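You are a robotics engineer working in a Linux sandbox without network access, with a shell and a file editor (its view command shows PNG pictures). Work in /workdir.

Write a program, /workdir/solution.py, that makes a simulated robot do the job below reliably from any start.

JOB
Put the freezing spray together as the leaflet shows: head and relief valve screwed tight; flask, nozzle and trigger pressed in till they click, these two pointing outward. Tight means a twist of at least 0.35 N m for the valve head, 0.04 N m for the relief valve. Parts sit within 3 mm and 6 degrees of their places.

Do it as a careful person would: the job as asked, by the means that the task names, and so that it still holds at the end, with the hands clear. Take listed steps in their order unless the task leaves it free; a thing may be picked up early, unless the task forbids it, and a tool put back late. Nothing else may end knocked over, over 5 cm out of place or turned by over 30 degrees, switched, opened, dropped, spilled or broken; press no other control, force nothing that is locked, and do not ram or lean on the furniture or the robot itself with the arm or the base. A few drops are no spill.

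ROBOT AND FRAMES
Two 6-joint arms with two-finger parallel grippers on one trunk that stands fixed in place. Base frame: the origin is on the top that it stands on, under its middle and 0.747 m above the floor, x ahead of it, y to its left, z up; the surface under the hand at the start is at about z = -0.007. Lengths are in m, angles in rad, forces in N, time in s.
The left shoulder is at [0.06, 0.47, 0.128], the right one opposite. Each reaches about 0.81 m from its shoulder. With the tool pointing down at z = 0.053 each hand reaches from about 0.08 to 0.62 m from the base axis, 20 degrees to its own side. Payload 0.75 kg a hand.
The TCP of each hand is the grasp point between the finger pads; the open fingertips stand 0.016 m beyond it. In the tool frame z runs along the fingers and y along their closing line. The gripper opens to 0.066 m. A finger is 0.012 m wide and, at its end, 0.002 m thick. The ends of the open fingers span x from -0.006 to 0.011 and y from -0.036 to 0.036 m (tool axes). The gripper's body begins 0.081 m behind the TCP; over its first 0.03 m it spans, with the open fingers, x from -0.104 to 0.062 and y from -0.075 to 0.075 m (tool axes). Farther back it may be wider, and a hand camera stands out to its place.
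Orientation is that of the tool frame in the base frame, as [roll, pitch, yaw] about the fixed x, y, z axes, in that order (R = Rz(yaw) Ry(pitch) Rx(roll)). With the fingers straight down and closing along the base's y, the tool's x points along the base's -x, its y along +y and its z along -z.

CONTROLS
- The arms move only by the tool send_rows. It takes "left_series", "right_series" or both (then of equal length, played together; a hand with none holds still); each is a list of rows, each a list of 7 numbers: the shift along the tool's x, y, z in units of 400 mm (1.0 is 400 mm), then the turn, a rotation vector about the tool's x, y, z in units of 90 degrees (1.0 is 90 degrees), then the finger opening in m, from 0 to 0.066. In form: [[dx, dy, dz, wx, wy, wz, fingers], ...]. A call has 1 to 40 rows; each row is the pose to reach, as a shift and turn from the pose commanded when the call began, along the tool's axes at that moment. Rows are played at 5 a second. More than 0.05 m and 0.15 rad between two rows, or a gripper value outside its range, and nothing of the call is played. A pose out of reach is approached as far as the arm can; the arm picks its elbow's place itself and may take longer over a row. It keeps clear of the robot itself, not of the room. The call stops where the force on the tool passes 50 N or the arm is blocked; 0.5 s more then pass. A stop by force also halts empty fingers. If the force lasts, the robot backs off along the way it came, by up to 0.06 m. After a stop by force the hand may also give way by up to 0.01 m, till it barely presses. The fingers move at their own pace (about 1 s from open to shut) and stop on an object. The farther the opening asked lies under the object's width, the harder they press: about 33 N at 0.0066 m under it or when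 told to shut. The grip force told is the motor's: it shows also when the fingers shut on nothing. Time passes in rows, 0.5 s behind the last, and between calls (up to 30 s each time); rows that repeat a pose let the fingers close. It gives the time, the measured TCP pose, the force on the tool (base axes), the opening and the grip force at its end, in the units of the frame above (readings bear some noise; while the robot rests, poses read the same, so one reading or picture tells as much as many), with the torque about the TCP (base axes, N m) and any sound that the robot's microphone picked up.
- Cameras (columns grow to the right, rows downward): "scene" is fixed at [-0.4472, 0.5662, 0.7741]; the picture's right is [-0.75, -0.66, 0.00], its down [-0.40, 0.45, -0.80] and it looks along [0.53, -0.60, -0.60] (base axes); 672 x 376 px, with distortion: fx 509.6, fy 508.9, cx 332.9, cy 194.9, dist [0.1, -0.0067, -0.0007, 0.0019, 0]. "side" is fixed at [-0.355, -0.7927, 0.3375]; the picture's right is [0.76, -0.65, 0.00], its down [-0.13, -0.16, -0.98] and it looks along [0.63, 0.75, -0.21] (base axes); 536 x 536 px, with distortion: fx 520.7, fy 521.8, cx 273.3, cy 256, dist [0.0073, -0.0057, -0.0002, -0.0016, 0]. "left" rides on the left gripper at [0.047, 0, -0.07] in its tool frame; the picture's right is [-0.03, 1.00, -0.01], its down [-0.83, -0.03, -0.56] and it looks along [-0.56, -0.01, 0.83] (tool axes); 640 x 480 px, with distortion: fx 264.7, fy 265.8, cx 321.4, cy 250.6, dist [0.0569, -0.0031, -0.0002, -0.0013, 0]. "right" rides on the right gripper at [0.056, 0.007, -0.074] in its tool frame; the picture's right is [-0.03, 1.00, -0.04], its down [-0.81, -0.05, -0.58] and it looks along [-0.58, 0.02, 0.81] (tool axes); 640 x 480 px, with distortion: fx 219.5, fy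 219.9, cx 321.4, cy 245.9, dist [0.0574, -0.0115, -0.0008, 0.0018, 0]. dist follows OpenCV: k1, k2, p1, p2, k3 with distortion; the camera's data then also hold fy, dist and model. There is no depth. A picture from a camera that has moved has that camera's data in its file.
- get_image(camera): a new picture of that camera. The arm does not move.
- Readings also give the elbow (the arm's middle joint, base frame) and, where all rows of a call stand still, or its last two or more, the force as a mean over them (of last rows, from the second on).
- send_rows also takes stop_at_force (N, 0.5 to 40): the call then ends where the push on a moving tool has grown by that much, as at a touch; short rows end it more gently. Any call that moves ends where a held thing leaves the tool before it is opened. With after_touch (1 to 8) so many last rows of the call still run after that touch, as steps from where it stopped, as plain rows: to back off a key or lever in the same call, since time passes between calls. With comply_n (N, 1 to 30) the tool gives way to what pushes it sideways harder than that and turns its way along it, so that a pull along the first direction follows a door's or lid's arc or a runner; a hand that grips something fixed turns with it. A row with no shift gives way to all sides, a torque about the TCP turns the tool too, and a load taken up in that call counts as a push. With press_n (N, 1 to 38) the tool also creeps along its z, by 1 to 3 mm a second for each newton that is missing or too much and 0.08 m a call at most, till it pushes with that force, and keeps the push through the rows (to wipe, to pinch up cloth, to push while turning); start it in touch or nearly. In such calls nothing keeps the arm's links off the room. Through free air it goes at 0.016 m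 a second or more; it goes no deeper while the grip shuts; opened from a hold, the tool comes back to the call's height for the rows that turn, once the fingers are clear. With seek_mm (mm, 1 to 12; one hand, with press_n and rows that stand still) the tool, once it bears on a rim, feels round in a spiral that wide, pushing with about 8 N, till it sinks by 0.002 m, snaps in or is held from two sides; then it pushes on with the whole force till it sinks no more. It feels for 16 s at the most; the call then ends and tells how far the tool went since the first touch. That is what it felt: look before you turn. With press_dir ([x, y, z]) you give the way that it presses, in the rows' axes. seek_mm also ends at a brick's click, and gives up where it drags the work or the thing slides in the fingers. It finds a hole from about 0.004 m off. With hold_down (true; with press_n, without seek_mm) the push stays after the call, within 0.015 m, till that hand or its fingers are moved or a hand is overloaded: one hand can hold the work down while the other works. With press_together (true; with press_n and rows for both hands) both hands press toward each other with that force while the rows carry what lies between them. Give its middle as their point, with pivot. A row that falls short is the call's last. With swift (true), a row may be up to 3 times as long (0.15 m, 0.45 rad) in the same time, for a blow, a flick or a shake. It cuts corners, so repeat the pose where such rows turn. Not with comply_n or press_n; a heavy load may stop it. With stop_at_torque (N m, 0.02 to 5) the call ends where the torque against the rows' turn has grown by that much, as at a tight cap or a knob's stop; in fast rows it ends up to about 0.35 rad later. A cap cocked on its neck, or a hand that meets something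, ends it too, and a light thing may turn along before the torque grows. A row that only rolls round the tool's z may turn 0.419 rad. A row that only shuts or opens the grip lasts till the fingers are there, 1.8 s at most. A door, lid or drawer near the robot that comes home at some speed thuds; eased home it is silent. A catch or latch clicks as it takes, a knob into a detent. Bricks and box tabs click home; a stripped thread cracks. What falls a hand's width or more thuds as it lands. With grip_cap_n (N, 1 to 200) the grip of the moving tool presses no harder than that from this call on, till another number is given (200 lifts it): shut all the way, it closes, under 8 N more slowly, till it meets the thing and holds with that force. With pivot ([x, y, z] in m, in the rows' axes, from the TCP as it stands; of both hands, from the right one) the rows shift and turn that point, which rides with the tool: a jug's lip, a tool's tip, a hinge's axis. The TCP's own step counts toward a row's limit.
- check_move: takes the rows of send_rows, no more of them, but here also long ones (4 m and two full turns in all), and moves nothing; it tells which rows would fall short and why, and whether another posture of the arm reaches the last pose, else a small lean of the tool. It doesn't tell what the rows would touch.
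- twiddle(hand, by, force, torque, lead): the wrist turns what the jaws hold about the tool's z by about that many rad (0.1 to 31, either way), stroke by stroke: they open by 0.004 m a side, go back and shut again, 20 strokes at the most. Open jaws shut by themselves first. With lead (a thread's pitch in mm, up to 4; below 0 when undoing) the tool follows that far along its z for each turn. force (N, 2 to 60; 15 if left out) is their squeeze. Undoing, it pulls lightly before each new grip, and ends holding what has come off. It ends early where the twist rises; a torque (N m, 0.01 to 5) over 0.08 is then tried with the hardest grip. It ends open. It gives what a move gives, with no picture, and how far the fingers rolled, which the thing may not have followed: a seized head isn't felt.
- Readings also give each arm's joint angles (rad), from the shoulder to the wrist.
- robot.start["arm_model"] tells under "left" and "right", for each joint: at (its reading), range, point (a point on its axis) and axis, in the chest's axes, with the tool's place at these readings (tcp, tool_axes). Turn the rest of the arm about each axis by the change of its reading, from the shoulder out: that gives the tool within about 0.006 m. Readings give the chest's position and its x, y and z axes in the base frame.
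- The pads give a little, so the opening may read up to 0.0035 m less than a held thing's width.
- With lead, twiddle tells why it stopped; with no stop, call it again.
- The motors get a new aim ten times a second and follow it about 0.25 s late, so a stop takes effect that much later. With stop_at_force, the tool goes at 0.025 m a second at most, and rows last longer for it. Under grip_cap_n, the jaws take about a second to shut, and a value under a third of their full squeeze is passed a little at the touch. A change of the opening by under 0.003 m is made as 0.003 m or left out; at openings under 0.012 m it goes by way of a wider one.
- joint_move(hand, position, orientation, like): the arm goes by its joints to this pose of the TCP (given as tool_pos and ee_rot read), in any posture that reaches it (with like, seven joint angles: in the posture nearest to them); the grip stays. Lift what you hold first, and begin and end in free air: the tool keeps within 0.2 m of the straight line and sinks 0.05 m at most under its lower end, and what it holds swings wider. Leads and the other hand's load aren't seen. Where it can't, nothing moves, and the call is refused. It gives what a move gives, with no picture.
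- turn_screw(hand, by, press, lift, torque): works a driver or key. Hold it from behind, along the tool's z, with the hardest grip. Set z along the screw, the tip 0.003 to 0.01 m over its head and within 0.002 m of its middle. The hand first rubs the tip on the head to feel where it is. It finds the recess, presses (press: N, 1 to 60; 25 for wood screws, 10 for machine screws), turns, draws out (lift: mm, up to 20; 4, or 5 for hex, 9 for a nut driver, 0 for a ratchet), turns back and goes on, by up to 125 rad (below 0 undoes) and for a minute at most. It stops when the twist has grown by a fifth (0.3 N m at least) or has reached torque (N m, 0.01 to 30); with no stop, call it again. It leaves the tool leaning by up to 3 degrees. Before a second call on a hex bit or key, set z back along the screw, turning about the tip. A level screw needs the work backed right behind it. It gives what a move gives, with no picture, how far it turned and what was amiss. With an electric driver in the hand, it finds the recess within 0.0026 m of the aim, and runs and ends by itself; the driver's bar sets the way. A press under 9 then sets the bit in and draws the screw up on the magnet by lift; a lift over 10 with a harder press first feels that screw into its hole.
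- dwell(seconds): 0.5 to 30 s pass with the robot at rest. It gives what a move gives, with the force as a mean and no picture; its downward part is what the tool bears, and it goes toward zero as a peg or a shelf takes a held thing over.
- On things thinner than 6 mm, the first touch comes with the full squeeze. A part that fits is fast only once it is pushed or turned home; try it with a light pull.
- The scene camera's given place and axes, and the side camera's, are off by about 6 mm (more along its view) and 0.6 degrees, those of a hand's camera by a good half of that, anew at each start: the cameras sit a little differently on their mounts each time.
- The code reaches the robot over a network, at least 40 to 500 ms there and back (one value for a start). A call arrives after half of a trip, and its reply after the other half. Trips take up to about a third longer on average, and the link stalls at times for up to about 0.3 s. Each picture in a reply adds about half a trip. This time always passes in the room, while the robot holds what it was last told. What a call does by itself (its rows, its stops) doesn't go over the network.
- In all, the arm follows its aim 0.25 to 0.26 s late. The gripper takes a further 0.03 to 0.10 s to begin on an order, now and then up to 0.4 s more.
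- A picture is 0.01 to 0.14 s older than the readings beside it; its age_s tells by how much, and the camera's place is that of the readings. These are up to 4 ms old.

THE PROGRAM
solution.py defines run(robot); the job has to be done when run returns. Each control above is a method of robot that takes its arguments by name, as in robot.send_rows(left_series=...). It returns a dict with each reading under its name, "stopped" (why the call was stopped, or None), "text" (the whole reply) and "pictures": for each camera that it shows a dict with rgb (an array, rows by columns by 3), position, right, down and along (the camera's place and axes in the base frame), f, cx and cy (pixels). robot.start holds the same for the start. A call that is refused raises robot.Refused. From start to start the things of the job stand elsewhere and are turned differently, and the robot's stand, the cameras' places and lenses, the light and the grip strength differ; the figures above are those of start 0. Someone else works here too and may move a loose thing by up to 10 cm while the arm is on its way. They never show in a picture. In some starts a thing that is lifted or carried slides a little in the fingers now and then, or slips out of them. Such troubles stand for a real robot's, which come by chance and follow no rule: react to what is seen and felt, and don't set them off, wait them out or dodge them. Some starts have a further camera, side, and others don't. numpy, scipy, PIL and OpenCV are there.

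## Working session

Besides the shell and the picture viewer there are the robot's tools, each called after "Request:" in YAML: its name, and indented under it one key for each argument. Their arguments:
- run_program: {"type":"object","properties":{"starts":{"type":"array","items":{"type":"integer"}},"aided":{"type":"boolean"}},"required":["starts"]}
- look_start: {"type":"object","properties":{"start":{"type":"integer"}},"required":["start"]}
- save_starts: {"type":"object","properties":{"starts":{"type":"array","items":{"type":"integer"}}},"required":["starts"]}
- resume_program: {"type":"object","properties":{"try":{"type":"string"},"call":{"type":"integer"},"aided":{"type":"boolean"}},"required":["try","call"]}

Start 0 reads:
time: 0.0
left_tool_pos: [0.3963, 0.4704, 0.2544]
left_ee_rot: [3.138, -0.012, 3.138]
left_ft_force: [0.1, 0.6, 0.4]
left_wrist_torque: [-0.02, 0.06, 0.0]
left_opening: 0.066
left_gripper_force: 0.0
left_joint angles: [0.0, -0.066, 0.0, 1.56, -0.003, 1.66, -0.003]
left_elbow: [0.0999, 0.4699, 0.4312]
right_tool_pos: [0.3588, -0.4272, 0.2587]
right_ee_rot: [-3.14, -0.009, -3.141]
right_ft_force: [-0.9, 0.1, -1.0]
right_wrist_torque: [-0.03, -0.07, -0.02]
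right_opening: 0.066
right_gripper_force: 0.0
right_joint angles: [0.143, -0.18, 0.0, 1.669, 0.0, 1.662, 0.141]
right_elbow: [0.065, -0.469, 0.4341]
chest position: [-0.0, -0.0002, 0.1281]
chest axes: [[1.0, -0.0004, 0.0], [0.0004, 1.0, 0.0], [0.0, 0.0, 1.0]]
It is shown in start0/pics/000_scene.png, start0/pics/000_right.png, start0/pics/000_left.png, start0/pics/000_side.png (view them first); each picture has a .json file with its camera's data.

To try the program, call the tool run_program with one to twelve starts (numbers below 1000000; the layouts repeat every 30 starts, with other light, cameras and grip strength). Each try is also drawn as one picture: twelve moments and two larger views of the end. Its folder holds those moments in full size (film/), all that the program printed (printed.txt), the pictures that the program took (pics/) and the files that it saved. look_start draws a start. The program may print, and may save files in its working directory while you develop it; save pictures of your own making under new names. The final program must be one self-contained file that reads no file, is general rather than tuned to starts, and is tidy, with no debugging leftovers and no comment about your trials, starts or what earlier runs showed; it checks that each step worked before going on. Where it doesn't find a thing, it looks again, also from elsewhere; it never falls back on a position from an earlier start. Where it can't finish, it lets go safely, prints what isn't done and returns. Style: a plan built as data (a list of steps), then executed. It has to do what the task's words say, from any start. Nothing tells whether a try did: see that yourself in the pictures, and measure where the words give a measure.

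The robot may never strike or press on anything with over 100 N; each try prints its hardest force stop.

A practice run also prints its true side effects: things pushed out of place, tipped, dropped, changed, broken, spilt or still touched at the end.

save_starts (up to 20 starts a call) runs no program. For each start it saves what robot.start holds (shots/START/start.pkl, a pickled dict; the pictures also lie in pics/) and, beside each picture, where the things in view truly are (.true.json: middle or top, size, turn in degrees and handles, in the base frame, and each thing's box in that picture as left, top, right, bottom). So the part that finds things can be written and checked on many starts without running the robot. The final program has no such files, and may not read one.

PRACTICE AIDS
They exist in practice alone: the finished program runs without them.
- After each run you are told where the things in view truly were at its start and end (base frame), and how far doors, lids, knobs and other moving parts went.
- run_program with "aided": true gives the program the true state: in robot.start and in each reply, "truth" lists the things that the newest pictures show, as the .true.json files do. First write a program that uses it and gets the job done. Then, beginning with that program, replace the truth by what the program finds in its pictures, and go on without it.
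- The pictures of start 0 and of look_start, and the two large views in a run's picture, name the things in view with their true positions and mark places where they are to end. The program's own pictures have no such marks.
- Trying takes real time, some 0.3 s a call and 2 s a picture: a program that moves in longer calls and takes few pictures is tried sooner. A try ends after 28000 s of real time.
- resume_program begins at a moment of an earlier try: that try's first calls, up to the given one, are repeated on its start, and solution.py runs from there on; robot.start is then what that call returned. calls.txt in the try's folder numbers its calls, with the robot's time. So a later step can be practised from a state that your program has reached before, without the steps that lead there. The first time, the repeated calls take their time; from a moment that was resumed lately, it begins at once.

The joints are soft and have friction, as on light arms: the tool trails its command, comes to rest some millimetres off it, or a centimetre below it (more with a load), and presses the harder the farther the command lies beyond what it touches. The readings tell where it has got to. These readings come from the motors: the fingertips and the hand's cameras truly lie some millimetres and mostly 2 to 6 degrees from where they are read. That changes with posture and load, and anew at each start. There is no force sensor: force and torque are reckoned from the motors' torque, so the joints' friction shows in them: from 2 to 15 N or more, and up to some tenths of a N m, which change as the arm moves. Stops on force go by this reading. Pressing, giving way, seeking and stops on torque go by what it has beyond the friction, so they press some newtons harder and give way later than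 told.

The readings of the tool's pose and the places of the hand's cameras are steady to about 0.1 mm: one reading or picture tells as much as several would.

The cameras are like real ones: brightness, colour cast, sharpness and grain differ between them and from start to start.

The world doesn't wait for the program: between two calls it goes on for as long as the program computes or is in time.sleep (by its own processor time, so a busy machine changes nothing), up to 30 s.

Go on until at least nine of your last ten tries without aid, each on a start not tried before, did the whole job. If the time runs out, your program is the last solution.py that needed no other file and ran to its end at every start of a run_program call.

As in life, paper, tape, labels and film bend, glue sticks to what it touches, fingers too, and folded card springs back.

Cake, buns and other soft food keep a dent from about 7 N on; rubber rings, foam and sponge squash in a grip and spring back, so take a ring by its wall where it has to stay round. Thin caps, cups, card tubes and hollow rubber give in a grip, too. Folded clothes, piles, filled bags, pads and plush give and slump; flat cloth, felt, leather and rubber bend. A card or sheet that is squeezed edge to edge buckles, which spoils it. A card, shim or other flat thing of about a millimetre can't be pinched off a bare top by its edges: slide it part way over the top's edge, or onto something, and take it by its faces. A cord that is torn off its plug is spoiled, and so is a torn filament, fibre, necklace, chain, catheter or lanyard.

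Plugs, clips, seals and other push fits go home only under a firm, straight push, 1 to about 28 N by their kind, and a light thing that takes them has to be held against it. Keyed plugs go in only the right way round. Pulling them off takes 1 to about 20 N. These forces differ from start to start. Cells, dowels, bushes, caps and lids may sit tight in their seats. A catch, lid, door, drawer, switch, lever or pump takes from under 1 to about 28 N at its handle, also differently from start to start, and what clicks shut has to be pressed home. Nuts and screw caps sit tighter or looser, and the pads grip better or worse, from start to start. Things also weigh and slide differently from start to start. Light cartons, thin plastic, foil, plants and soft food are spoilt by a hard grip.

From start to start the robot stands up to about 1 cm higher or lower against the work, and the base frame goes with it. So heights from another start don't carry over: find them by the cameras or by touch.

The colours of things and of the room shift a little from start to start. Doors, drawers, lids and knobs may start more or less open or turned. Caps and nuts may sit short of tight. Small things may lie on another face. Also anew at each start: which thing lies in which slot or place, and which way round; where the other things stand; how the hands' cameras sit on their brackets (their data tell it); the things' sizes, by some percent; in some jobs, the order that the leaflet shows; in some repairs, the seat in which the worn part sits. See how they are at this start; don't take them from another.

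```bash
cd /workdir; ls -laR . | head -50; for f in start0/pics/*.json; do echo $f; cat $f; echo; done; nproc; free -g; python3 -c "import cv2, numpy, scipy; print(cv2.__version__, numpy.__version__, scipy.__version__)"
```

```text
.:
total 16
drwxr-xr-x  4 agent agent 4096 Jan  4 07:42 .
drwxr-xr-x 22 root  root  4096 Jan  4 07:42 ..
drwxr-xr-x  2 agent agent 4096 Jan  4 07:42 pics
drwxr-xr-x  3 agent agent 4096 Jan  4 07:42 start0

./pics:
total 8
drwxr-xr-x 2 agent agent 4096 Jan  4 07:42 .
drwxr-xr-x 4 agent agent 4096 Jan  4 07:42 ..

./start0:
total 12
drwxr-xr-x 3 agent agent 4096 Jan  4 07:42 .
drwxr-xr-x 4 agent agent 4096 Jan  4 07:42 ..
drwxr-xr-x 2 agent agent 4096 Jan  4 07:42 pics

./start0/pics:
total 1444
drwxr-xr-x 2 agent agent   4096 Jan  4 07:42 .
drwxr-xr-x 3 agent agent   4096 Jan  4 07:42 ..
-rw-r--r-- 1 agent agent    278 Jan  1  1970 000_left.json
-rw-r--r-- 1 agent agent 393895 Jan  1  1970 000_left.png
-rw-r--r-- 1 agent agent    278 Jan  1  1970 000_right.json
-rw-r--r-- 1 agent agent 324219 Jan  1  1970 000_right.png
-rw-r--r-- 1 agent agent    275 Jan  1  1970 000_scene.json
-rw-r--r-- 1 agent agent 376441 Jan  1  1970 000_scene.png
-rw-r--r-- 1 agent agent    276 Jan  1  1970 000_side.json
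-rw-r--r-- 1 agent agent 349094 Jan  1  1970 000_side.png
start0/pics/000_left.json
{"position": [0.3488, 0.471, 0.3245], "right": [0.0328, 0.9993, 0.0151], "down": [0.8337, -0.0357, 0.5511], "along": [0.5513, -0.0054, -0.8343], "f": 264.7, "cx": 321.4, "cy": 250.6, "fy": 265.8, "dist": [0.0569, -0.0031, -0.0002, -0.0013, 0], "model": "radial", "age_s": 0.018}
start0/pics/000_right.json
{"position": [0.3034, -0.4199, 0.3325], "right": [0.0256, 0.9989, 0.0398], "down": [0.8166, -0.0438, 0.5756], "along": [0.5766, 0.0178, -0.8169], "f": 219.5, "cx": 321.4, "cy": 245.9, "fy": 219.9, "dist": [0.0574, -0.0115, -0.0008, 0.0018, 0], "model": "radial", "age_s": 0.021}
start0/pics/000_scene.json
{"position": [-0.4472, 0.5662, 0.7741], "right": [-0.747, -0.6648, 0.0], "down": [-0.3964, 0.4455, -0.8027], "along": [0.5336, -0.5997, -0.5963], "f": 509.6, "cx": 332.9, "cy": 194.9, "fy": 508.9, "dist": [0.1, -0.0067, -0.0007, 0.0019, 0], "model": "radial", "age_s": 0.035}
start0/pics/000_side.json
{"position": [-0.355, -0.7927, 0.3375], "right": [0.7637, -0.6456, 0.0], "down": [-0.1344, -0.159, -0.9781], "along": [0.6314, 0.747, -0.2082], "f": 520.7, "cx": 273.3, "cy": 256.0, "fy": 521.8, "dist": [0.0073, -0.0057, -0.0002, -0.0016, 0], "model": "radial", "age_s": 0.03}
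2
               total        used        free      shared  buff/cache   available
Mem:               3           0           3           0           0           3
Swap:              0           0           0
4.12.0 2.3.5 1.16.1
```

View /workdir/start0/pics/000_scene.png

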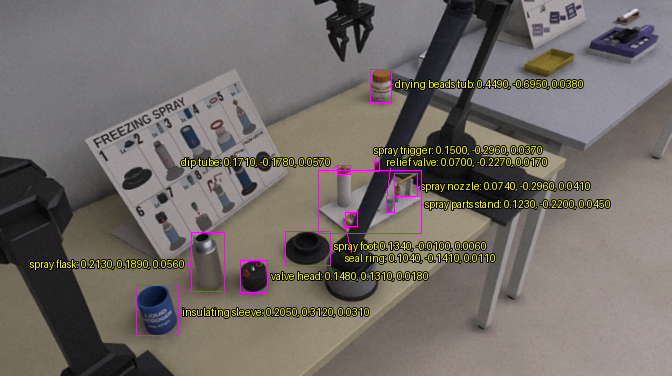

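View /workdir/start0/pics/000_right.png

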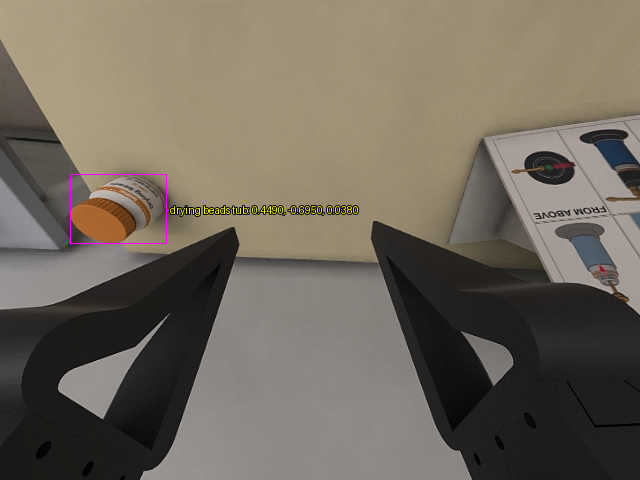

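View /workdir/start0/pics/000_left.png

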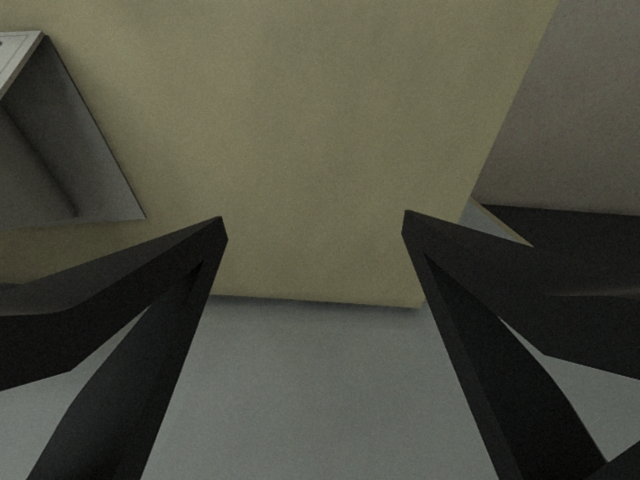

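View /workdir/start0/pics/000_side.png

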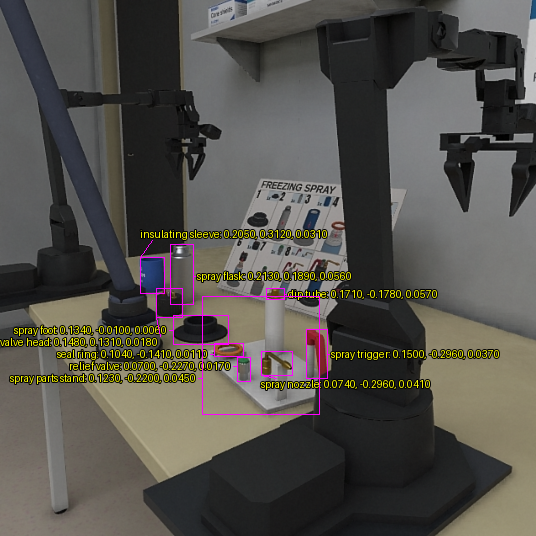

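Request:
save_starts:
  starts: [0,1,2,3,4,5,6,7,8,9,10,11,12,13,14,15,16,17,18,19]

```text
shots/0: start.pkl, pics/000_scene.true.json, pics/000_right.true.json, pics/000_left.true.json, pics/000_side.true.json
shots/1: start.pkl, pics/000_scene.true.json, pics/000_right.true.json, pics/000_left.true.json, pics/000_side.true.json
shots/2: start.pkl, pics/000_scene.true.json, pics/000_right.true.json, pics/000_left.true.json, pics/000_side.true.json
shots/3: start.pkl, pics/000_scene.true.json, pics/000_right.true.json, pics/000_left.true.json, pics/000_side.true.json
shots/4: start.pkl, pics/000_scene.true.json, pics/000_right.true.json, pics/000_left.true.json, pics/000_side.true.json
shots/5: start.pkl, pics/000_scene.true.json, pics/000_right.true.json, pics/000_left.true.json, pics/000_side.true.json
shots/6: start.pkl, pics/000_scene.true.json, pics/000_right.true.json, pics/000_left.true.json, pics/000_side.true.json
shots/7: start.pkl, pics/000_scene.true.json, pics/000_right.true.json, pics/000_left.true.json, pics/000_side.true.json
shots/8: start.pkl, pics/000_scene.true.json, pics/000_right.true.json, pics/000_left.true.json, pics/000_side.true.json
shots/9: start.pkl, pics/000_scene.true.json, pics/000_right.true.json, pics/000_left.true.json, pics/000_side.true.json
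shots/10: start.pkl, pics/000_scene.true.json, pics/000_right.true.json, pics/000_left.true.json, pics/000_side.true.json
shots/11: start.pkl, pics/000_scene.true.json, pics/000_right.true.json, pics/000_left.true.json, pics/000_side.true.json
shots/12: start.pkl, pics/000_scene.true.json, pics/000_right.true.json, pics/000_left.true.json, pics/000_side.true.json
shots/13: start.pkl, pics/000_scene.true.json, pics/000_right.true.json, pics/000_left.true.json, pics/000_side.true.json
shots/14: start.pkl, pics/000_scene.true.json, pics/000_right.true.json, pics/000_left.true.json, pics/000_side.true.json
shots/15: start.pkl, pics/000_scene.true.json, pics/000_right.true.json, pics/000_left.true.json, pics/000_side.true.json
shots/16: start.pkl, pics/000_scene.true.json, pics/000_right.true.json, pics/000_left.true.json, pics/000_side.true.json
shots/17: start.pkl, pics/000_scene.true.json, pics/000_right.true.json, pics/000_left.true.json, pics/000_side.true.json
shots/18: start.pkl, pics/000_scene.true.json, pics/000_right.true.json, pics/000_left.true.json, pics/000_side.true.json
shots/19: start.pkl, pics/000_scene.true.json, pics/000_right.true.json, pics/000_left.true.json, pics/000_side.true.json
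```

```bash
cd /workdir; ls -R shots/0; cat shots/0/pics/000_scene.true.json; python3 -c "
import pickle
d=pickle.load(open('shots/0/start.pkl','rb'))
for k,v in d.items():
    if k=='pictures':
        for c,p in v.items():
            print(c,{a:(b.shape if hasattr(b,'shape') and a=='rgb' else b) for a,b in p.items()})
    else: print(k,repr(v))
"; pip list 2>/dev/null
```

```text
shots/0:
pics
start.pkl

shots/0/pics:
000_left.json
000_left.png
000_left.true.json
000_right.json
000_right.png
000_right.true.json
000_scene.json
000_scene.png
000_scene.true.json
000_side.json
000_side.png
000_side.true.json
{"time_s": 0.0, "things": [{"name": "spray foot", "centre": [0.134, -0.01, 0.006], "size": [0.1, 0.1, 0.026], "yaw": -97.0, "tilt": 0, "foot_top_z": [-0.007, 0.019], "box": [285, 231, 330, 265]}, {"name": "insulating sleeve", "centre": [0.205, 0.312, 0.031], "size": [0.055, 0.055, 0.075], "yaw": -121.0, "tilt": 0, "foot_top_z": [-0.007, 0.068], "box": [136, 285, 178, 335]}, {"name": "seal ring", "centre": [0.104, -0.141, 0.011], "corners": [[0.12, -0.156, 0.013], [0.118, -0.124, 0.013], [0.091, -0.124, 0.01], [0.088, -0.156, 0.013]], "top_z": 0.013, "box": [345, 212, 357, 226]}, {"name": "dip tube", "centre": [0.171, -0.178, 0.057], "size": [0.03, 0.03, 0.105], "yaw": -103.0, "tilt": 0, "foot_top_z": [0.005, 0.11], "box": [337, 165, 350, 174]}, {"name": "spray flask", "centre": [0.213, 0.189, 0.056], "size": [0.048, 0.048, 0.127], "yaw": -133.0, "tilt": 0, "foot_top_z": [-0.007, 0.12], "box": [191, 232, 224, 291]}, {"name": "valve head", "centre": [0.148, 0.131, 0.018], "size": [0.052, 0.052, 0.049], "yaw": -88.0, "tilt": 0, "foot_top_z": [-0.007, 0.042], "box": [240, 260, 267, 292]}, {"name": "relief valve", "centre": [0.07, -0.227, 0.017], "size": [0.018, 0.018, 0.031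], "yaw": -145.0, "tilt": 0, "foot_top_z": [0.001, 0.032], "box": [386, 199, 394, 212]}, {"name": "spray nozzle", "centre": [0.074, -0.296, 0.041], "size": [0.071, 0.014, 0.037], "yaw": -100.0, "tilt": 0, "foot_top_z": [0.023, 0.06], "box": [394, 173, 417, 196]}, {"name": "spray trigger", "centre": [0.15, -0.296, 0.037], "size": [0.045, 0.014, 0.072], "yaw": 80.0, "tilt": 0, "foot_top_z": [0.001, 0.073], "box": [374, 161, 379, 171]}, {"name": "drying beads tub", "centre": [0.449, -0.695, 0.038], "size": [0.067, 0.065, 0.089], "yaw": -134.0, "tilt": 0, "foot_top_z": [-0.007, 0.082], "box": [370, 69, 391, 102]}, {"name": "spray parts stand", "centre": [0.123, -0.22, 0.045], "size": [0.219, 0.129, 0.104], "yaw": -100.0, "tilt": 0, "foot_top_z": [-0.007, 0.097], "box": [318, 170, 421, 233]}]}stopped None
text 'time: 0.0\nleft_tool_pos: [0.3963, 0.4704, 0.2544]\nleft_ee_rot: [3.138, -0.012, 3.138]\nleft_ft_force: [0.1, 0.6, 0.4]\nleft_wrist_torque: [-0.02, 0.06, 0.0]\nleft_opening: 0.066\nleft_gripper_force: 0.0\nleft_joint angles: [0.0, -0.066, 0.0, 1.56, -0.003, 1.66, -0.003]\nleft_elbow: [0.0999, 0.4699, 0.4312]\nright_tool_pos: [0.3588, -0.4272, 0.2587]\nright_ee_rot: [-3.14, -0.009, -3.141]\nright_ft_force: [-0.9, 0.1, -1.0]\nright_wrist_torque: [-0.03, -0.07, -0.02]\nright_opening: 0.066\nright_gripper_force: 0.0\nright_joint angles: [0.143, -0.18, 0.0, 1.669, 0.0, 1.662, 0.141]\nright_elbow: [0.065, -0.469, 0.4341]\nchest position: [-0.0, -0.0002, 0.1281]\nchest axes: [[1.0, -0.0004, 0.0], [0.0004, 1.0, 0.0], [0.0, 0.0, 1.0]]'
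time 0.0
left_tool_pos [0.3963, 0.4704, 0.2544]
left_ee_rot [3.138, -0.012, 3.138]
left_ft_force [0.1, 0.6, 0.4]
left_wrist_torque [-0.02, 0.06, 0.0]
left_opening 0.066
left_gripper_force 0.0
left_joint angles [0.0, -0.066, 0.0, 1.56, -0.003, 1.66, -0.003]
left_elbow [0.0999, 0.4699, 0.4312]
right_tool_pos [0.3588, -0.4272, 0.2587]
right_ee_rot [-3.14, -0.009, -3.141]
right_ft_force [-0.9, 0.1, -1.0]
right_wrist_torque [-0.03, -0.07, -0.02]
right_opening 0.066
right_gripper_force 0.0
right_joint angles [0.143, -0.18, 0.0, 1.669, 0.0, 1.662, 0.141]
right_elbow [0.065, -0.469, 0.4341]
chest position [-0.0, -0.0002, 0.1281]
chest axes [[1.0, -0.0004, 0.0], [0.0004, 1.0, 0.0], [0.0, 0.0, 1.0]]
scene {'position': array([-0.4472,  0.5662,  0.7741]), 'right': array([-0.747 , -0.6648,  0.    ]), 'down': array([-0.3964,  0.4455, -0.8027]), 'along': array([ 0.5336, -0.5997, -0.5963]), 'f': 509.6, 'cx': 332.9, 'cy': 194.9, 'fy': 508.9, 'dist': array([ 0.1   , -0.0067, -0.0007,  0.0019,  0.    ]), 'model': 'radial', 'age_s': 0.035, 'rgb': (376, 672, 3)}
right {'position': array([ 0.3034, -0.4199,  0.3325]), 'right': array([0.0256, 0.9989, 0.0398]), 'down': array([ 0.8166, -0.0438,  0.5756]), 'along': array([ 0.5766,  0.0178, -0.8169]), 'f': 219.5, 'cx': 321.4, 'cy': 245.9, 'fy': 219.9, 'dist': array([ 0.0574, -0.0115, -0.0008,  0.0018,  0.    ]), 'model': 'radial', 'age_s': 0.021, 'rgb': (480, 640, 3)}
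left {'position': array([0.3488, 0.471 , 0.3245]), 'right': array([0.0328, 0.9993, 0.0151]), 'down': array([ 0.8337, -0.0357,  0.5511]), 'along': array([ 0.5513, -0.0054, -0.8343]), 'f': 264.7, 'cx': 321.4, 'cy': 250.6, 'fy': 265.8, 'dist': array([ 0.0569, -0.0031, -0.0002, -0.0013,  0.    ]), 'model': 'radial', 'age_s': 0.018, 'rgb': (480, 640, 3)}
side {'position': array([-0.355 , -0.7927,  0.3375]), 'right': array([ 0.7637, -0.6456,  0.    ]), 'down': array([-0.1344, -0.159 , -0.9781]), 'along': array([ 0.6314,  0.747 , -0.2082]), 'f': 520.7, 'cx': 273.3, 'cy': 256.0, 'fy': 521.8, 'dist': array([ 0.0073, -0.0057, -0.0002, -0.0016,  0.    ]), 'model': 'radial', 'age_s': 0.03, 'rgb': (536, 536, 3)}
arm_model {'left': {'at': [0.00035, -0.06667, 0.0, 1.56102, -0.00279, 1.65981, -0.00349], 'range': [[-3.05433, 3.05433], [-1.81514, 1.22173], [0.0, 0.0], [0.03491, 3.10669], [-3.05433, 3.05433], [-1.8326, 2.19911], [-3.05433, 3.05433]], 'point': [[0.06, 0.47, -0.048], [0.06, 0.47, 0.0], [0.06, 0.47, 0.0], [0.0994, 0.47, 0.3033], [0.2988, 0.4699, 0.3186], [0.3985, 0.4699, 0.3263], [0.3972, 0.4702, 0.2215]], 'axis': [[0.0, 0.0, -1.0], [0.0003, 1.0, 0.0], [0.0, 0.0, 0.0], [0.0003, 1.0, 0.0], [-0.9971, 0.0003, -0.0764], [0.0001, 1.0, 0.0027], [0.0126, -0.0027, 0.9999]], 'slides': [False, False, False, False, False, False, False], 'tcp': [0.3961, 0.4704, 0.1265], 'tool_axes': [[-0.9999, 0.0027, 0.0118], [0.0028, 1.0, 0.0027], [-0.0118, 0.0027, -0.9999]]}, 'right': {'at': [0.14277, -0.17994, 0.0, 1.66923, -0.00052, 1.66155, 0.14172], 'range': [[-3.05433, 3.05433], [-1.81514, 1.22173], [0.0, 0.0], [0.03491, 3.10669], [-3.05433, 3.05433], [-1.8326, 2.19911], [-3.05433, 3.05433]], 'point': [[0.06, -0.47, -0.048], [0.06, -0.47, 0.0], [0.06, -0.47, 0.0], [0.0648, -0.4693, 0.3058], [0.2621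, -0.441, 0.3222], [0.3608, -0.4268, 0.3303], [0.3598, -0.427, 0.2256]], 'axis': [[0.0, 0.0, 1.0], [-0.1422, 0.9898, 0.0], [0.0, 0.0, 0.0], [-0.1422, 0.9898, 0.0], [0.9865, 0.1417, 0.0815], [-0.1422, 0.9898, -0.0006], [-0.009, -0.0019, -1.0]], 'slides': [False, False, False, False, False, False, False], 'tcp': [0.3591, -0.4272, 0.1306], 'tool_axes': [[-1.0, 0.0, 0.0082], [0.0, 1.0, -0.0019], [-0.0082, -0.0019, -1.0]]}}
```

View /workdir/w/m0.png

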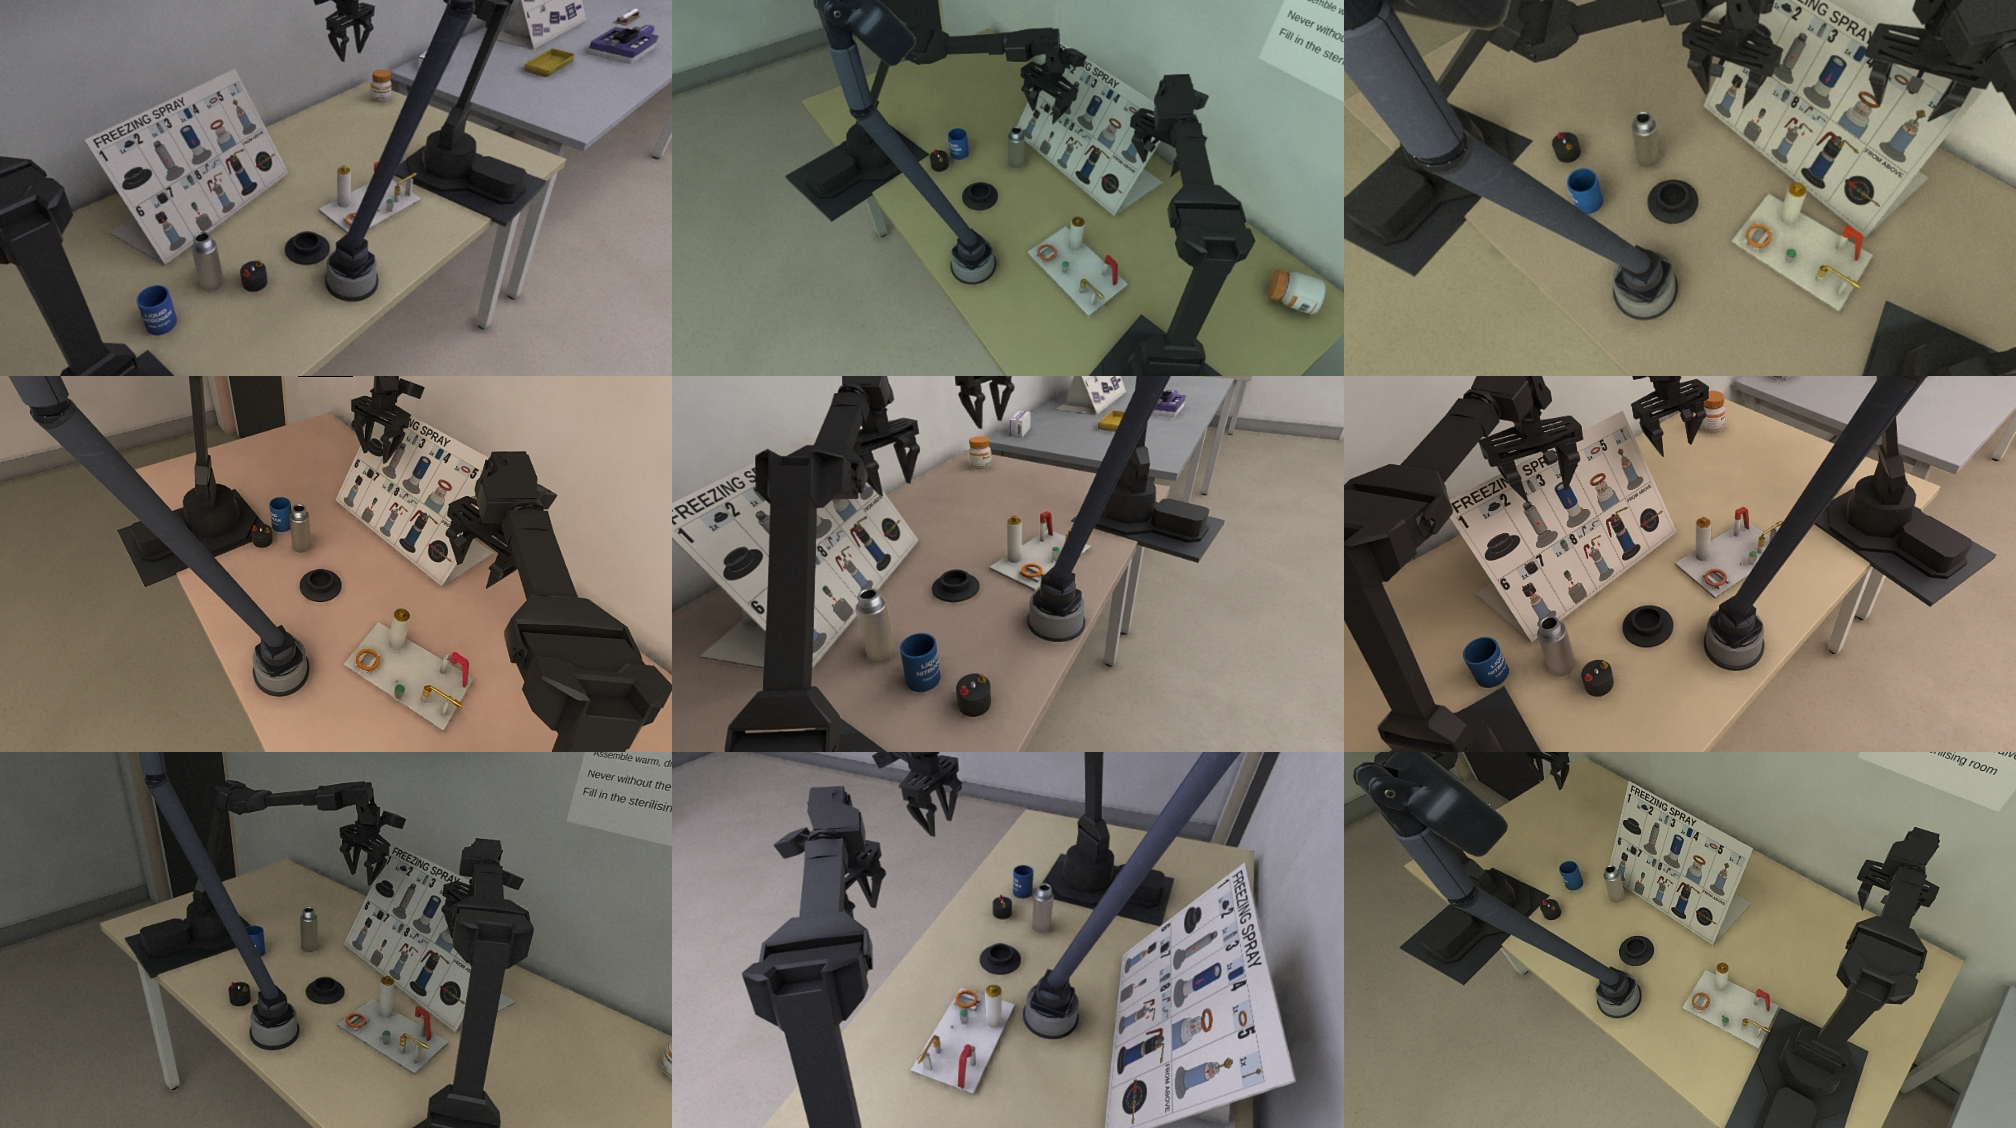

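View /workdir/w/z.png

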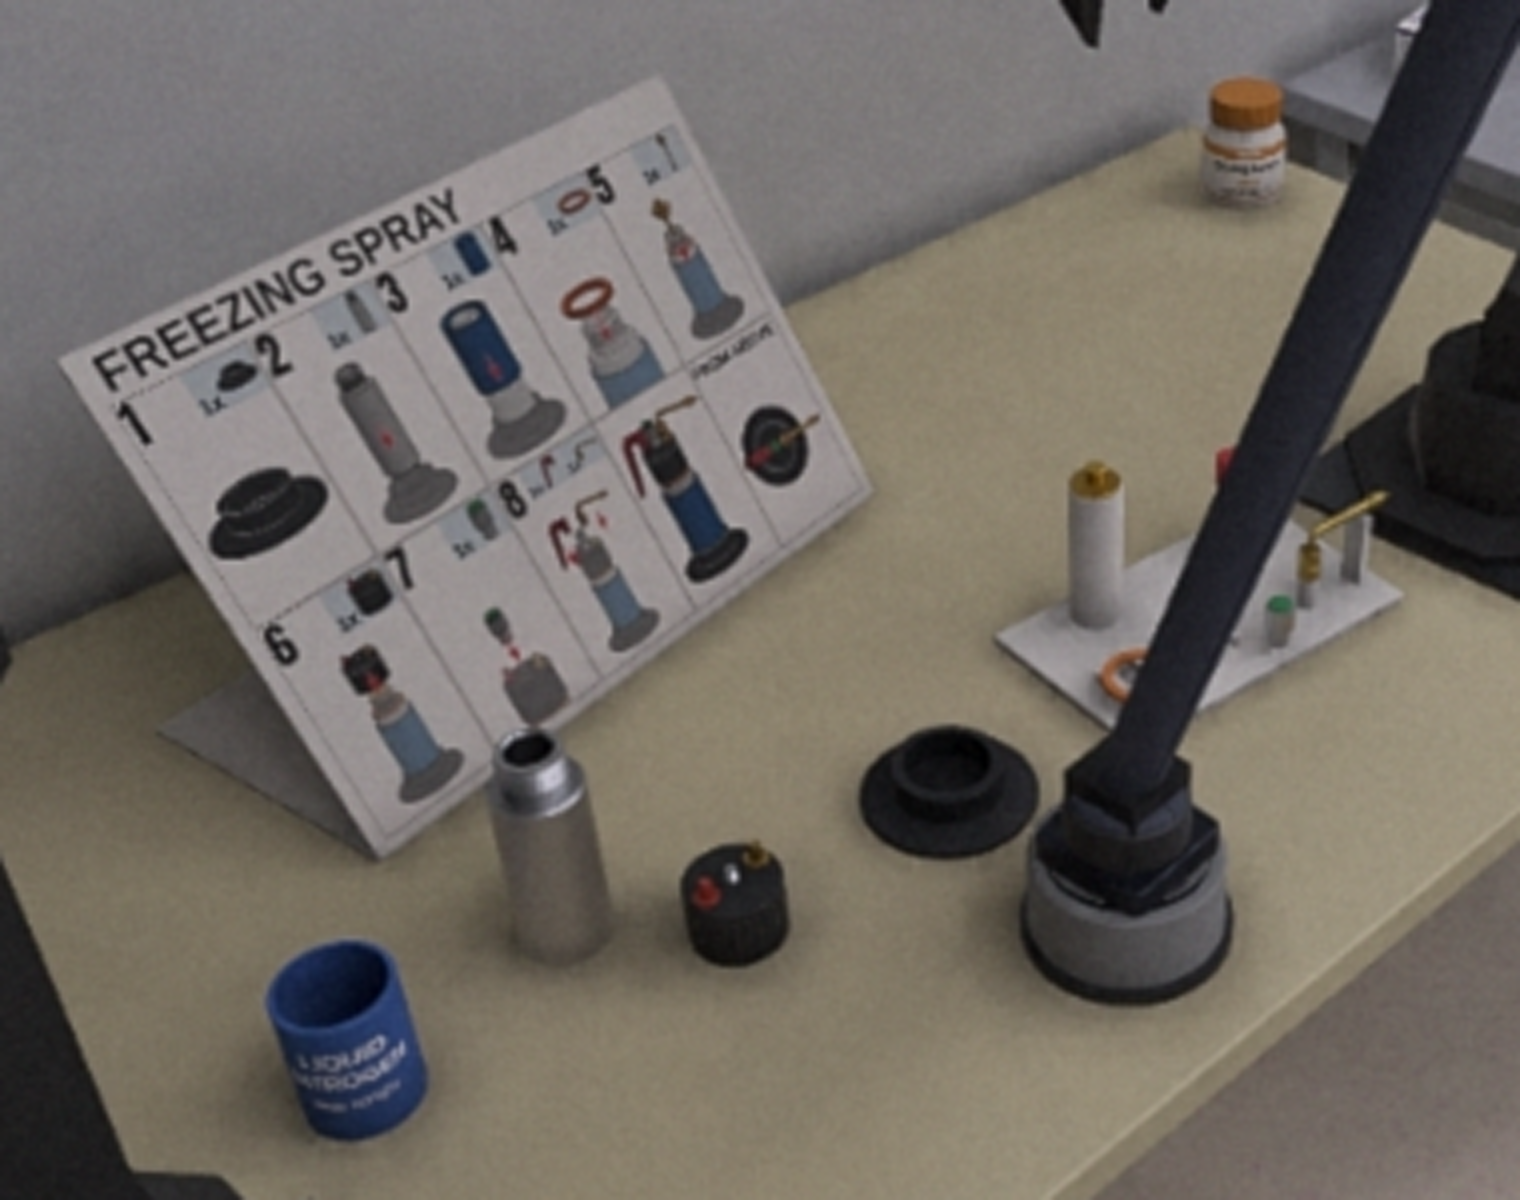

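View /workdir/w/z2.png

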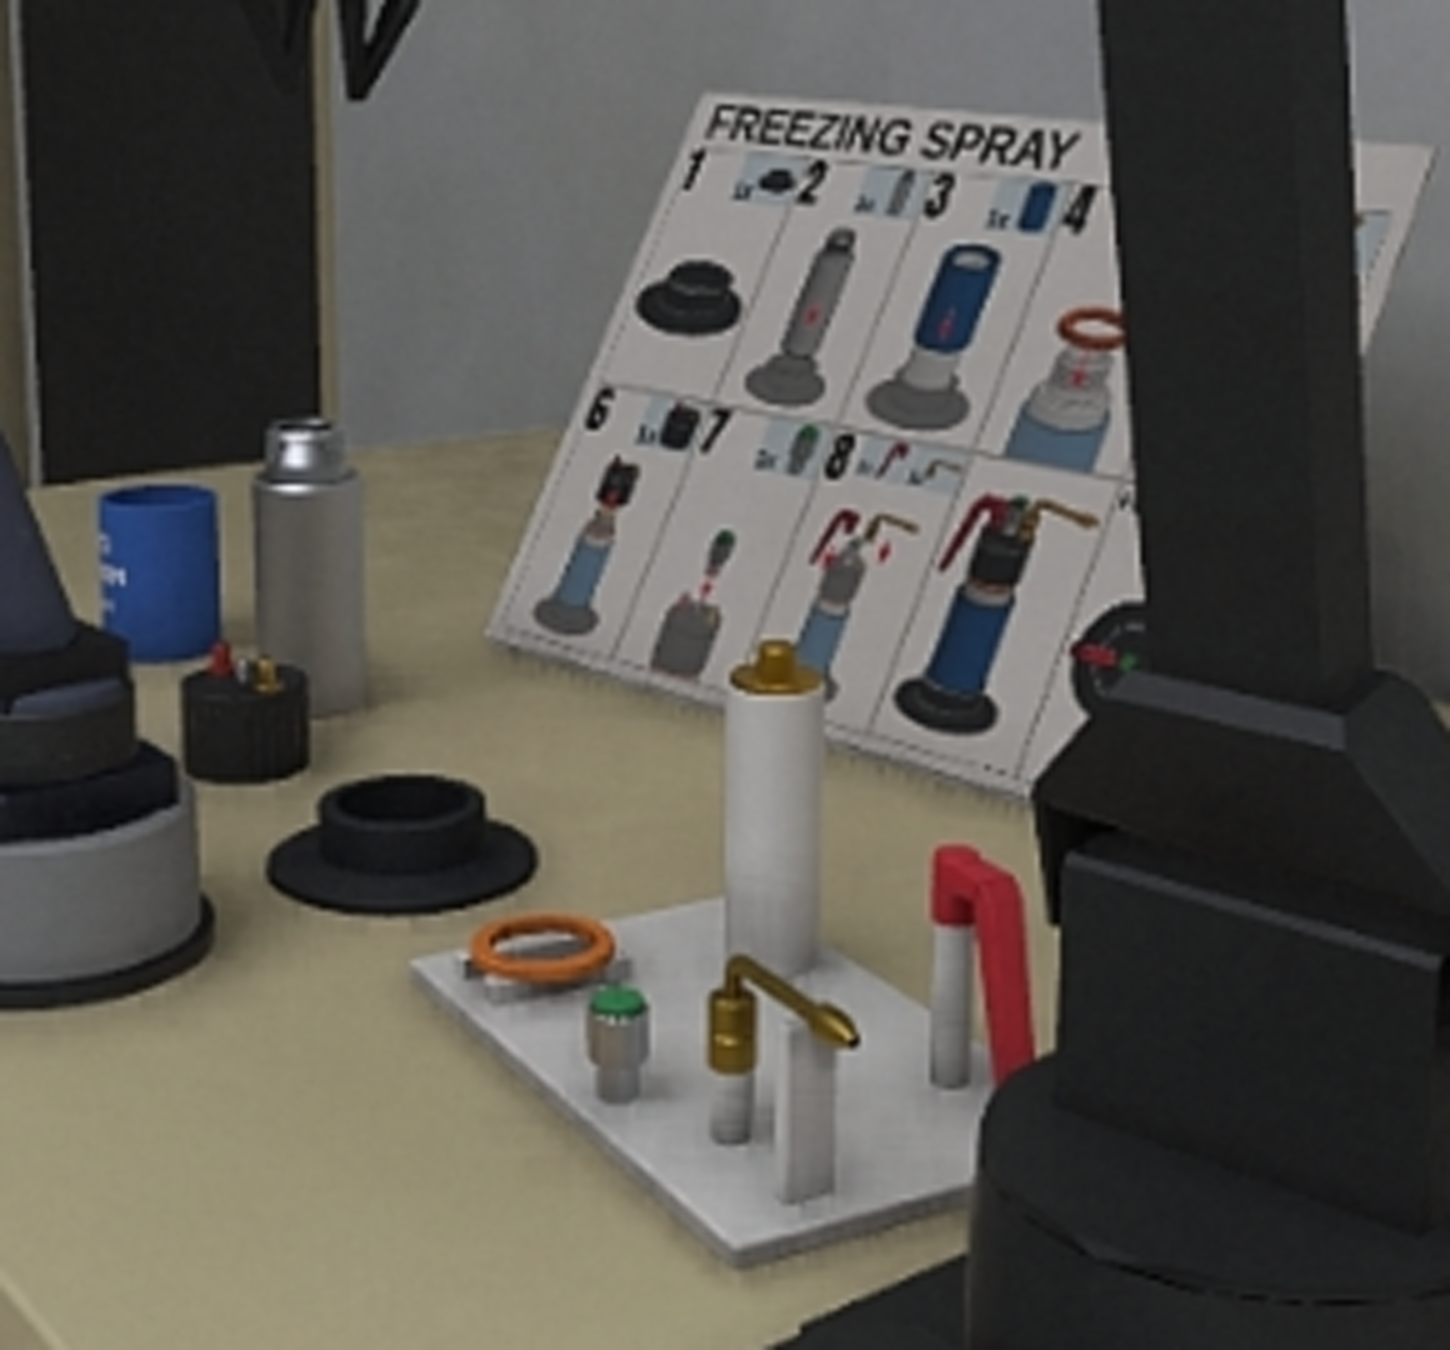

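Request:
save_starts:
  starts: [20,21,22,23,24,25,26,27,28,29]

```text
shots/20: start.pkl, pics/000_scene.true.json, pics/000_right.true.json, pics/000_left.true.json, pics/000_side.true.json
shots/21: start.pkl, pics/000_scene.true.json, pics/000_right.true.json, pics/000_left.true.json, pics/000_side.true.json
shots/22: start.pkl, pics/000_scene.true.json, pics/000_right.true.json, pics/000_left.true.json, pics/000_side.true.json
shots/23: start.pkl, pics/000_scene.true.json, pics/000_right.true.json, pics/000_left.true.json, pics/000_side.true.json
shots/24: start.pkl, pics/000_scene.true.json, pics/000_right.true.json, pics/000_left.true.json, pics/000_side.true.json
shots/25: start.pkl, pics/000_scene.true.json, pics/000_right.true.json, pics/000_left.true.json, pics/000_side.true.json
shots/26: start.pkl, pics/000_scene.true.json, pics/000_right.true.json, pics/000_left.true.json, pics/000_side.true.json
shots/27: start.pkl, pics/000_scene.true.json, pics/000_right.true.json, pics/000_left.true.json, pics/000_side.true.json
shots/28: start.pkl, pics/000_scene.true.json, pics/000_right.true.json, pics/000_left.true.json, pics/000_side.true.json
shots/29: start.pkl, pics/000_scene.true.json, pics/000_right.true.json, pics/000_left.true.json, pics/000_side.true.json
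```

```bash
cd /workdir; python3 -c "
import cv2,numpy as np
ims=[cv2.imread(f'shots/{i}/pics/000_scene.png') for i in range(9,30)]
print(set(i.shape for i in ims))
for k,i in enumerate(ims): cv2.putText(i,str(k+9),(10,30),0,1,(0,255,255),2)
ims=[cv2.resize(i,(504,282),interpolation=cv2.INTER_AREA) for i in ims]+[np.zeros((282,504,3),np.uint8)]*3
cv2.imwrite(f'w/m1.png',np.vstack([np.hstack(ims[r*4:r*4+4]) for r in range(6)]))
"; cat > w/lay.py <<'E'
import json,glob,pickle,numpy as np,cv2
tiles=[]
for i in range(30):
    T={}
    for f in glob.glob(f'shots/{i}/pics/*.true.json'):
        for t in json.load(open(f))['things']: T[t['name']]=t
    d=pickle.load(open(f'shots/{i}/start.pkl','rb'))
    P=d['pictures']
    from scipy.spatial.transform import Rotation as Ro
    s=''
    for h in('left','right'):
        R=Ro.from_euler('xyz',d[h+'_ee_rot']).as_matrix()
        s+=f" {np.round(d[h+'_tool_pos'],2)} f{P[h]['f']:.0f} {np.round(R.T@(P[h]['position']-d[h+'_tool_pos'])*1000).astype(int)} {np.round(R.T@P[h]['along'],2)}"
    print(i,'side' in P,s,[n for n in T if not any(k in n for k in('spray','tub','valve','ring','sleeve','leaflet'))], len(T))
    im=np.full((300,400,3),255,np.uint8)
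    def px(p): return (int(200-p[1]*330),int(200-p[0]*330))
    cv2.circle(im,px((0,0)),15,(128,128,128),-1)
    for y in(.47,-.47): cv2.circle(im,px((.06,y)),20,(0,0,0),1)
    for h in('left','right'): cv2.drawMarker(im,px(d[h+'_tool_pos']),(255,0,255))
    col={'spray foot':(0,0,0),'insulating sleeve':(255,0,0),'seal ring':(0,128,255),'dip tube':(0,200,200),'spray flask':(160,160,160),'valve head':(0,0,120),'relief valve':(0,180,0),'spray nozzle':(0,160,200),'spray trigger':(0,0,255)}
    for n,t in T.items():
        c=np.array(t['centre']); sz=t.get('size',[.045,.045])
        if abs(sz[0]-sz[1])<.005: cv2.circle(im,px(c),int(sz[0]*165),col.get(n,(200,200,200)),-1)
        else:
            a=np.radians(t['yaw']);u=np.array([np.cos(a),np.sin(a)]);v=np.array([-u[1],u[0]])
            cv2.polylines(im,[np.array([px(c[:2]+u*sz[0]/2*i+v*sz[1]/2*j) for i,j in((1,1),(1,-1),(-1,-1),(-1,1))])],True,col.get(n,(100,100,100)),1)
    cv2.putText(im,str(i),(5,25),0,.8,(0,0,0),2); cv2.rectangle(im,(0,0),(399,299),(0,0,0))
    tiles.append(im)
cv2.imwrite('w/lay.png',np.vstack([np.hstack(tiles[r*5:r*5+5]) for r in range(6)]))
E
python3 w/lay.py
```

```text
{(376, 672, 3)}
0 True  [0.4  0.47 0.25] f265 [ 48   1 -70] [-0.56 -0.01  0.83] [ 0.36 -0.43  0.26] f220 [ 56   7 -73] [-0.58  0.02  0.81] [] 11
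1 True  [0.34 0.09 0.21] f223 [ 50  -8 -69] [-0.64 -0.01  0.77] [ 0.35 -0.23  0.25] f242 [ 49  -2 -72] [-0.58 -0.07  0.81] [] 12
2 True  [ 0.29 -0.    0.21] f240 [ 51   1 -67] [-0.58  0.    0.82] [ 0.32 -0.26  0.28] f258 [ 55   2 -73] [-0.63  0.02  0.78] [] 11
3 True  [0.41 0.26 0.2 ] f267 [ 53   1 -73] [-0.59  0.02  0.81] [ 0.33 -0.12  0.2 ] f227 [ 51   7 -73] [-0.55  0.01  0.84] [] 11
4 True  [0.35 0.04 0.21] f263 [ 49  -6 -71] [-0.62  0.06  0.78] [ 0.3  -0.2   0.28] f237 [ 50   0 -67] [-0.59  0.04  0.81] [] 11
5 True  [0.31 0.17 0.24] f286 [ 54   1 -68] [-0.57  0.02  0.82] [ 0.34 -0.11  0.2 ] f230 [ 52   6 -72] [-0.53  0.01  0.84] [] 11
6 True  [0.33 0.13 0.25] f275 [ 54  -2 -73] [-0.52  0.04  0.86] [ 0.37 -0.19  0.2 ] f278 [ 47   3 -69] [-0.6   0.01  0.8 ] [] 11
7 True  [0.34 0.08 0.21] f248 [ 52   1 -71] [-0.57  0.01  0.82] [ 0.32 -0.16  0.27] f241 [ 51   7 -73] [-0.6  -0.1   0.79] [] 10
8 True  [0.4  0.47 0.2 ] f223 [ 49  -1 -73] [-0.51  0.03  0.86] [ 0.4  -0.47  0.2 ] f263 [ 54   6 -72] [-0.57 -0.07  0.82] [] 12
9 True  [0.38 0.18 0.21] f284 [ 49  -7 -73] [-0.6   0.08  0.8 ] [ 0.37 -0.19  0.21] f232 [ 55   2 -72] [-0.58 -0.1   0.81] [] 11
10 True  [0.29 0.01 0.2 ] f235 [ 51   1 -69] [-0.55  0.06  0.83] [ 0.39 -0.39  0.29] f241 [ 50   3 -71] [-0.62  0.01  0.79] [] 12
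11 True  [0.35 0.03 0.21] f275 [ 50  -2 -72] [-0.52  0.03  0.85] [ 0.32 -0.26  0.27] f284 [ 51   4 -72] [-0.63  0.03  0.78] [] 12
12 True  [0.31 0.17 0.26] f225 [ 47  -3 -67] [-0.65 -0.01  0.76] [ 0.34 -0.1   0.21] f224 [ 51   2 -71] [-0.51 -0.07  0.86] [] 11
13 True  [0.29 0.04 0.26] f249 [ 49  -6 -72] [-0.5   0.08  0.86] [ 0.34 -0.25  0.26] f222 [ 47   2 -70] [-0.6  -0.03  0.8 ] [] 12
14 True  [0.38 0.18 0.2 ] f236 [ 49   2 -69] [-0.56 -0.03  0.83] [ 0.28 -0.06  0.2 ] f231 [ 47   8 -66] [-0.57 -0.09  0.81] [] 11
15 True  [0.35 0.07 0.2 ] f240 [ 53  -8 -68] [-0.55  0.04  0.84] [ 0.36 -0.22  0.21] f255 [ 50   6 -72] [-0.59  0.    0.8 ] [] 12
16 True  [0.38 0.17 0.21] f259 [ 55  -2 -72] [-0.52  0.01  0.85] [ 0.27 -0.11  0.27] f229 [ 54   3 -71] [-0.61 -0.1   0.79] [] 11
17 True  [0.34 0.08 0.2 ] f259 [ 53  -6 -73] [-0.64  0.06  0.77] [ 0.36 -0.22  0.23] f217 [ 54   7 -72] [-0.57 -0.04  0.82] [] 11
18 True  [0.35 0.05 0.21] f270 [ 49   0 -72] [-0.64  0.02  0.77] [ 0.35 -0.31  0.29] f219 [ 54   0 -73] [-0.55 -0.06  0.83] [] 12
19 True  [0.3  0.47 0.3 ] f250 [ 47   3 -71] [-0.55  0.09  0.83] [ 0.3  -0.43  0.31] f261 [ 50   5 -69] [-0.62 -0.08  0.78] [] 12
20 True  [0.35 0.07 0.21] f233 [ 57  -1 -71] [-0.54 -0.    0.84] [ 0.4  -0.47  0.2 ] f225 [ 50   1 -71] [-0.53 -0.07  0.85] [] 12
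21 True  [0.32 0.16 0.27] f251 [ 49  -2 -72] [-0.51 -0.02  0.86] [ 0.27 -0.12  0.21] f260 [ 46   9 -70] [-0.63 -0.03  0.77] [] 11
22 True  [0.35 0.07 0.2 ] f260 [ 47  -8 -69] [-0.54  0.03  0.84] [ 0.32 -0.16  0.2 ] f225 [ 48   5 -72] [-0.54 -0.1   0.83] [] 11
23 True  [0.34 0.1  0.25] f247 [ 49  -2 -73] [-0.55 -0.01  0.83] [ 0.31 -0.17  0.28] f230 [ 49  -2 -73] [-0.62 -0.02  0.79] [] 11
24 True  [ 0.29 -0.01  0.2 ] f232 [ 50  -5 -73] [-0.57  0.1   0.81] [ 0.29 -0.3   0.31] f225 [ 50   1 -71] [-0.6  -0.02  0.8 ] [] 11
25 True  [0.34 0.09 0.25] f270 [ 51   2 -68] [-0.62  0.07  0.78] [ 0.3  -0.18  0.27] f265 [ 51   0 -67] [-0.54 -0.01  0.84] [] 11
26 True  [0.29 0.2  0.3 ] f260 [ 48  -8 -73] [-0.54  0.04  0.84] [ 0.34 -0.09  0.2 ] f221 [ 49   1 -70] [-0.53  0.02  0.85] [] 11
27 True  [0.4  0.47 0.28] f231 [ 55   1 -73] [-0.51  0.08  0.86] [ 0.35 -0.48  0.29] f244 [ 48   5 -70] [-0.55 -0.1   0.83] [] 11
28 True  [0.32 0.37 0.23] f241 [ 54  -5 -68] [-0.58 -0.    0.82] [0.29 0.   0.2 ] f256 [ 51   6 -73] [-0.57 -0.07  0.82] [] 10
29 True  [0.35 0.06 0.2 ] f249 [ 53  -6 -71] [-0.53 -0.02  0.85] [ 0.33 -0.25  0.28] f215 [ 55  -1 -69] [-0.53  0.01  0.85] [] 12
```

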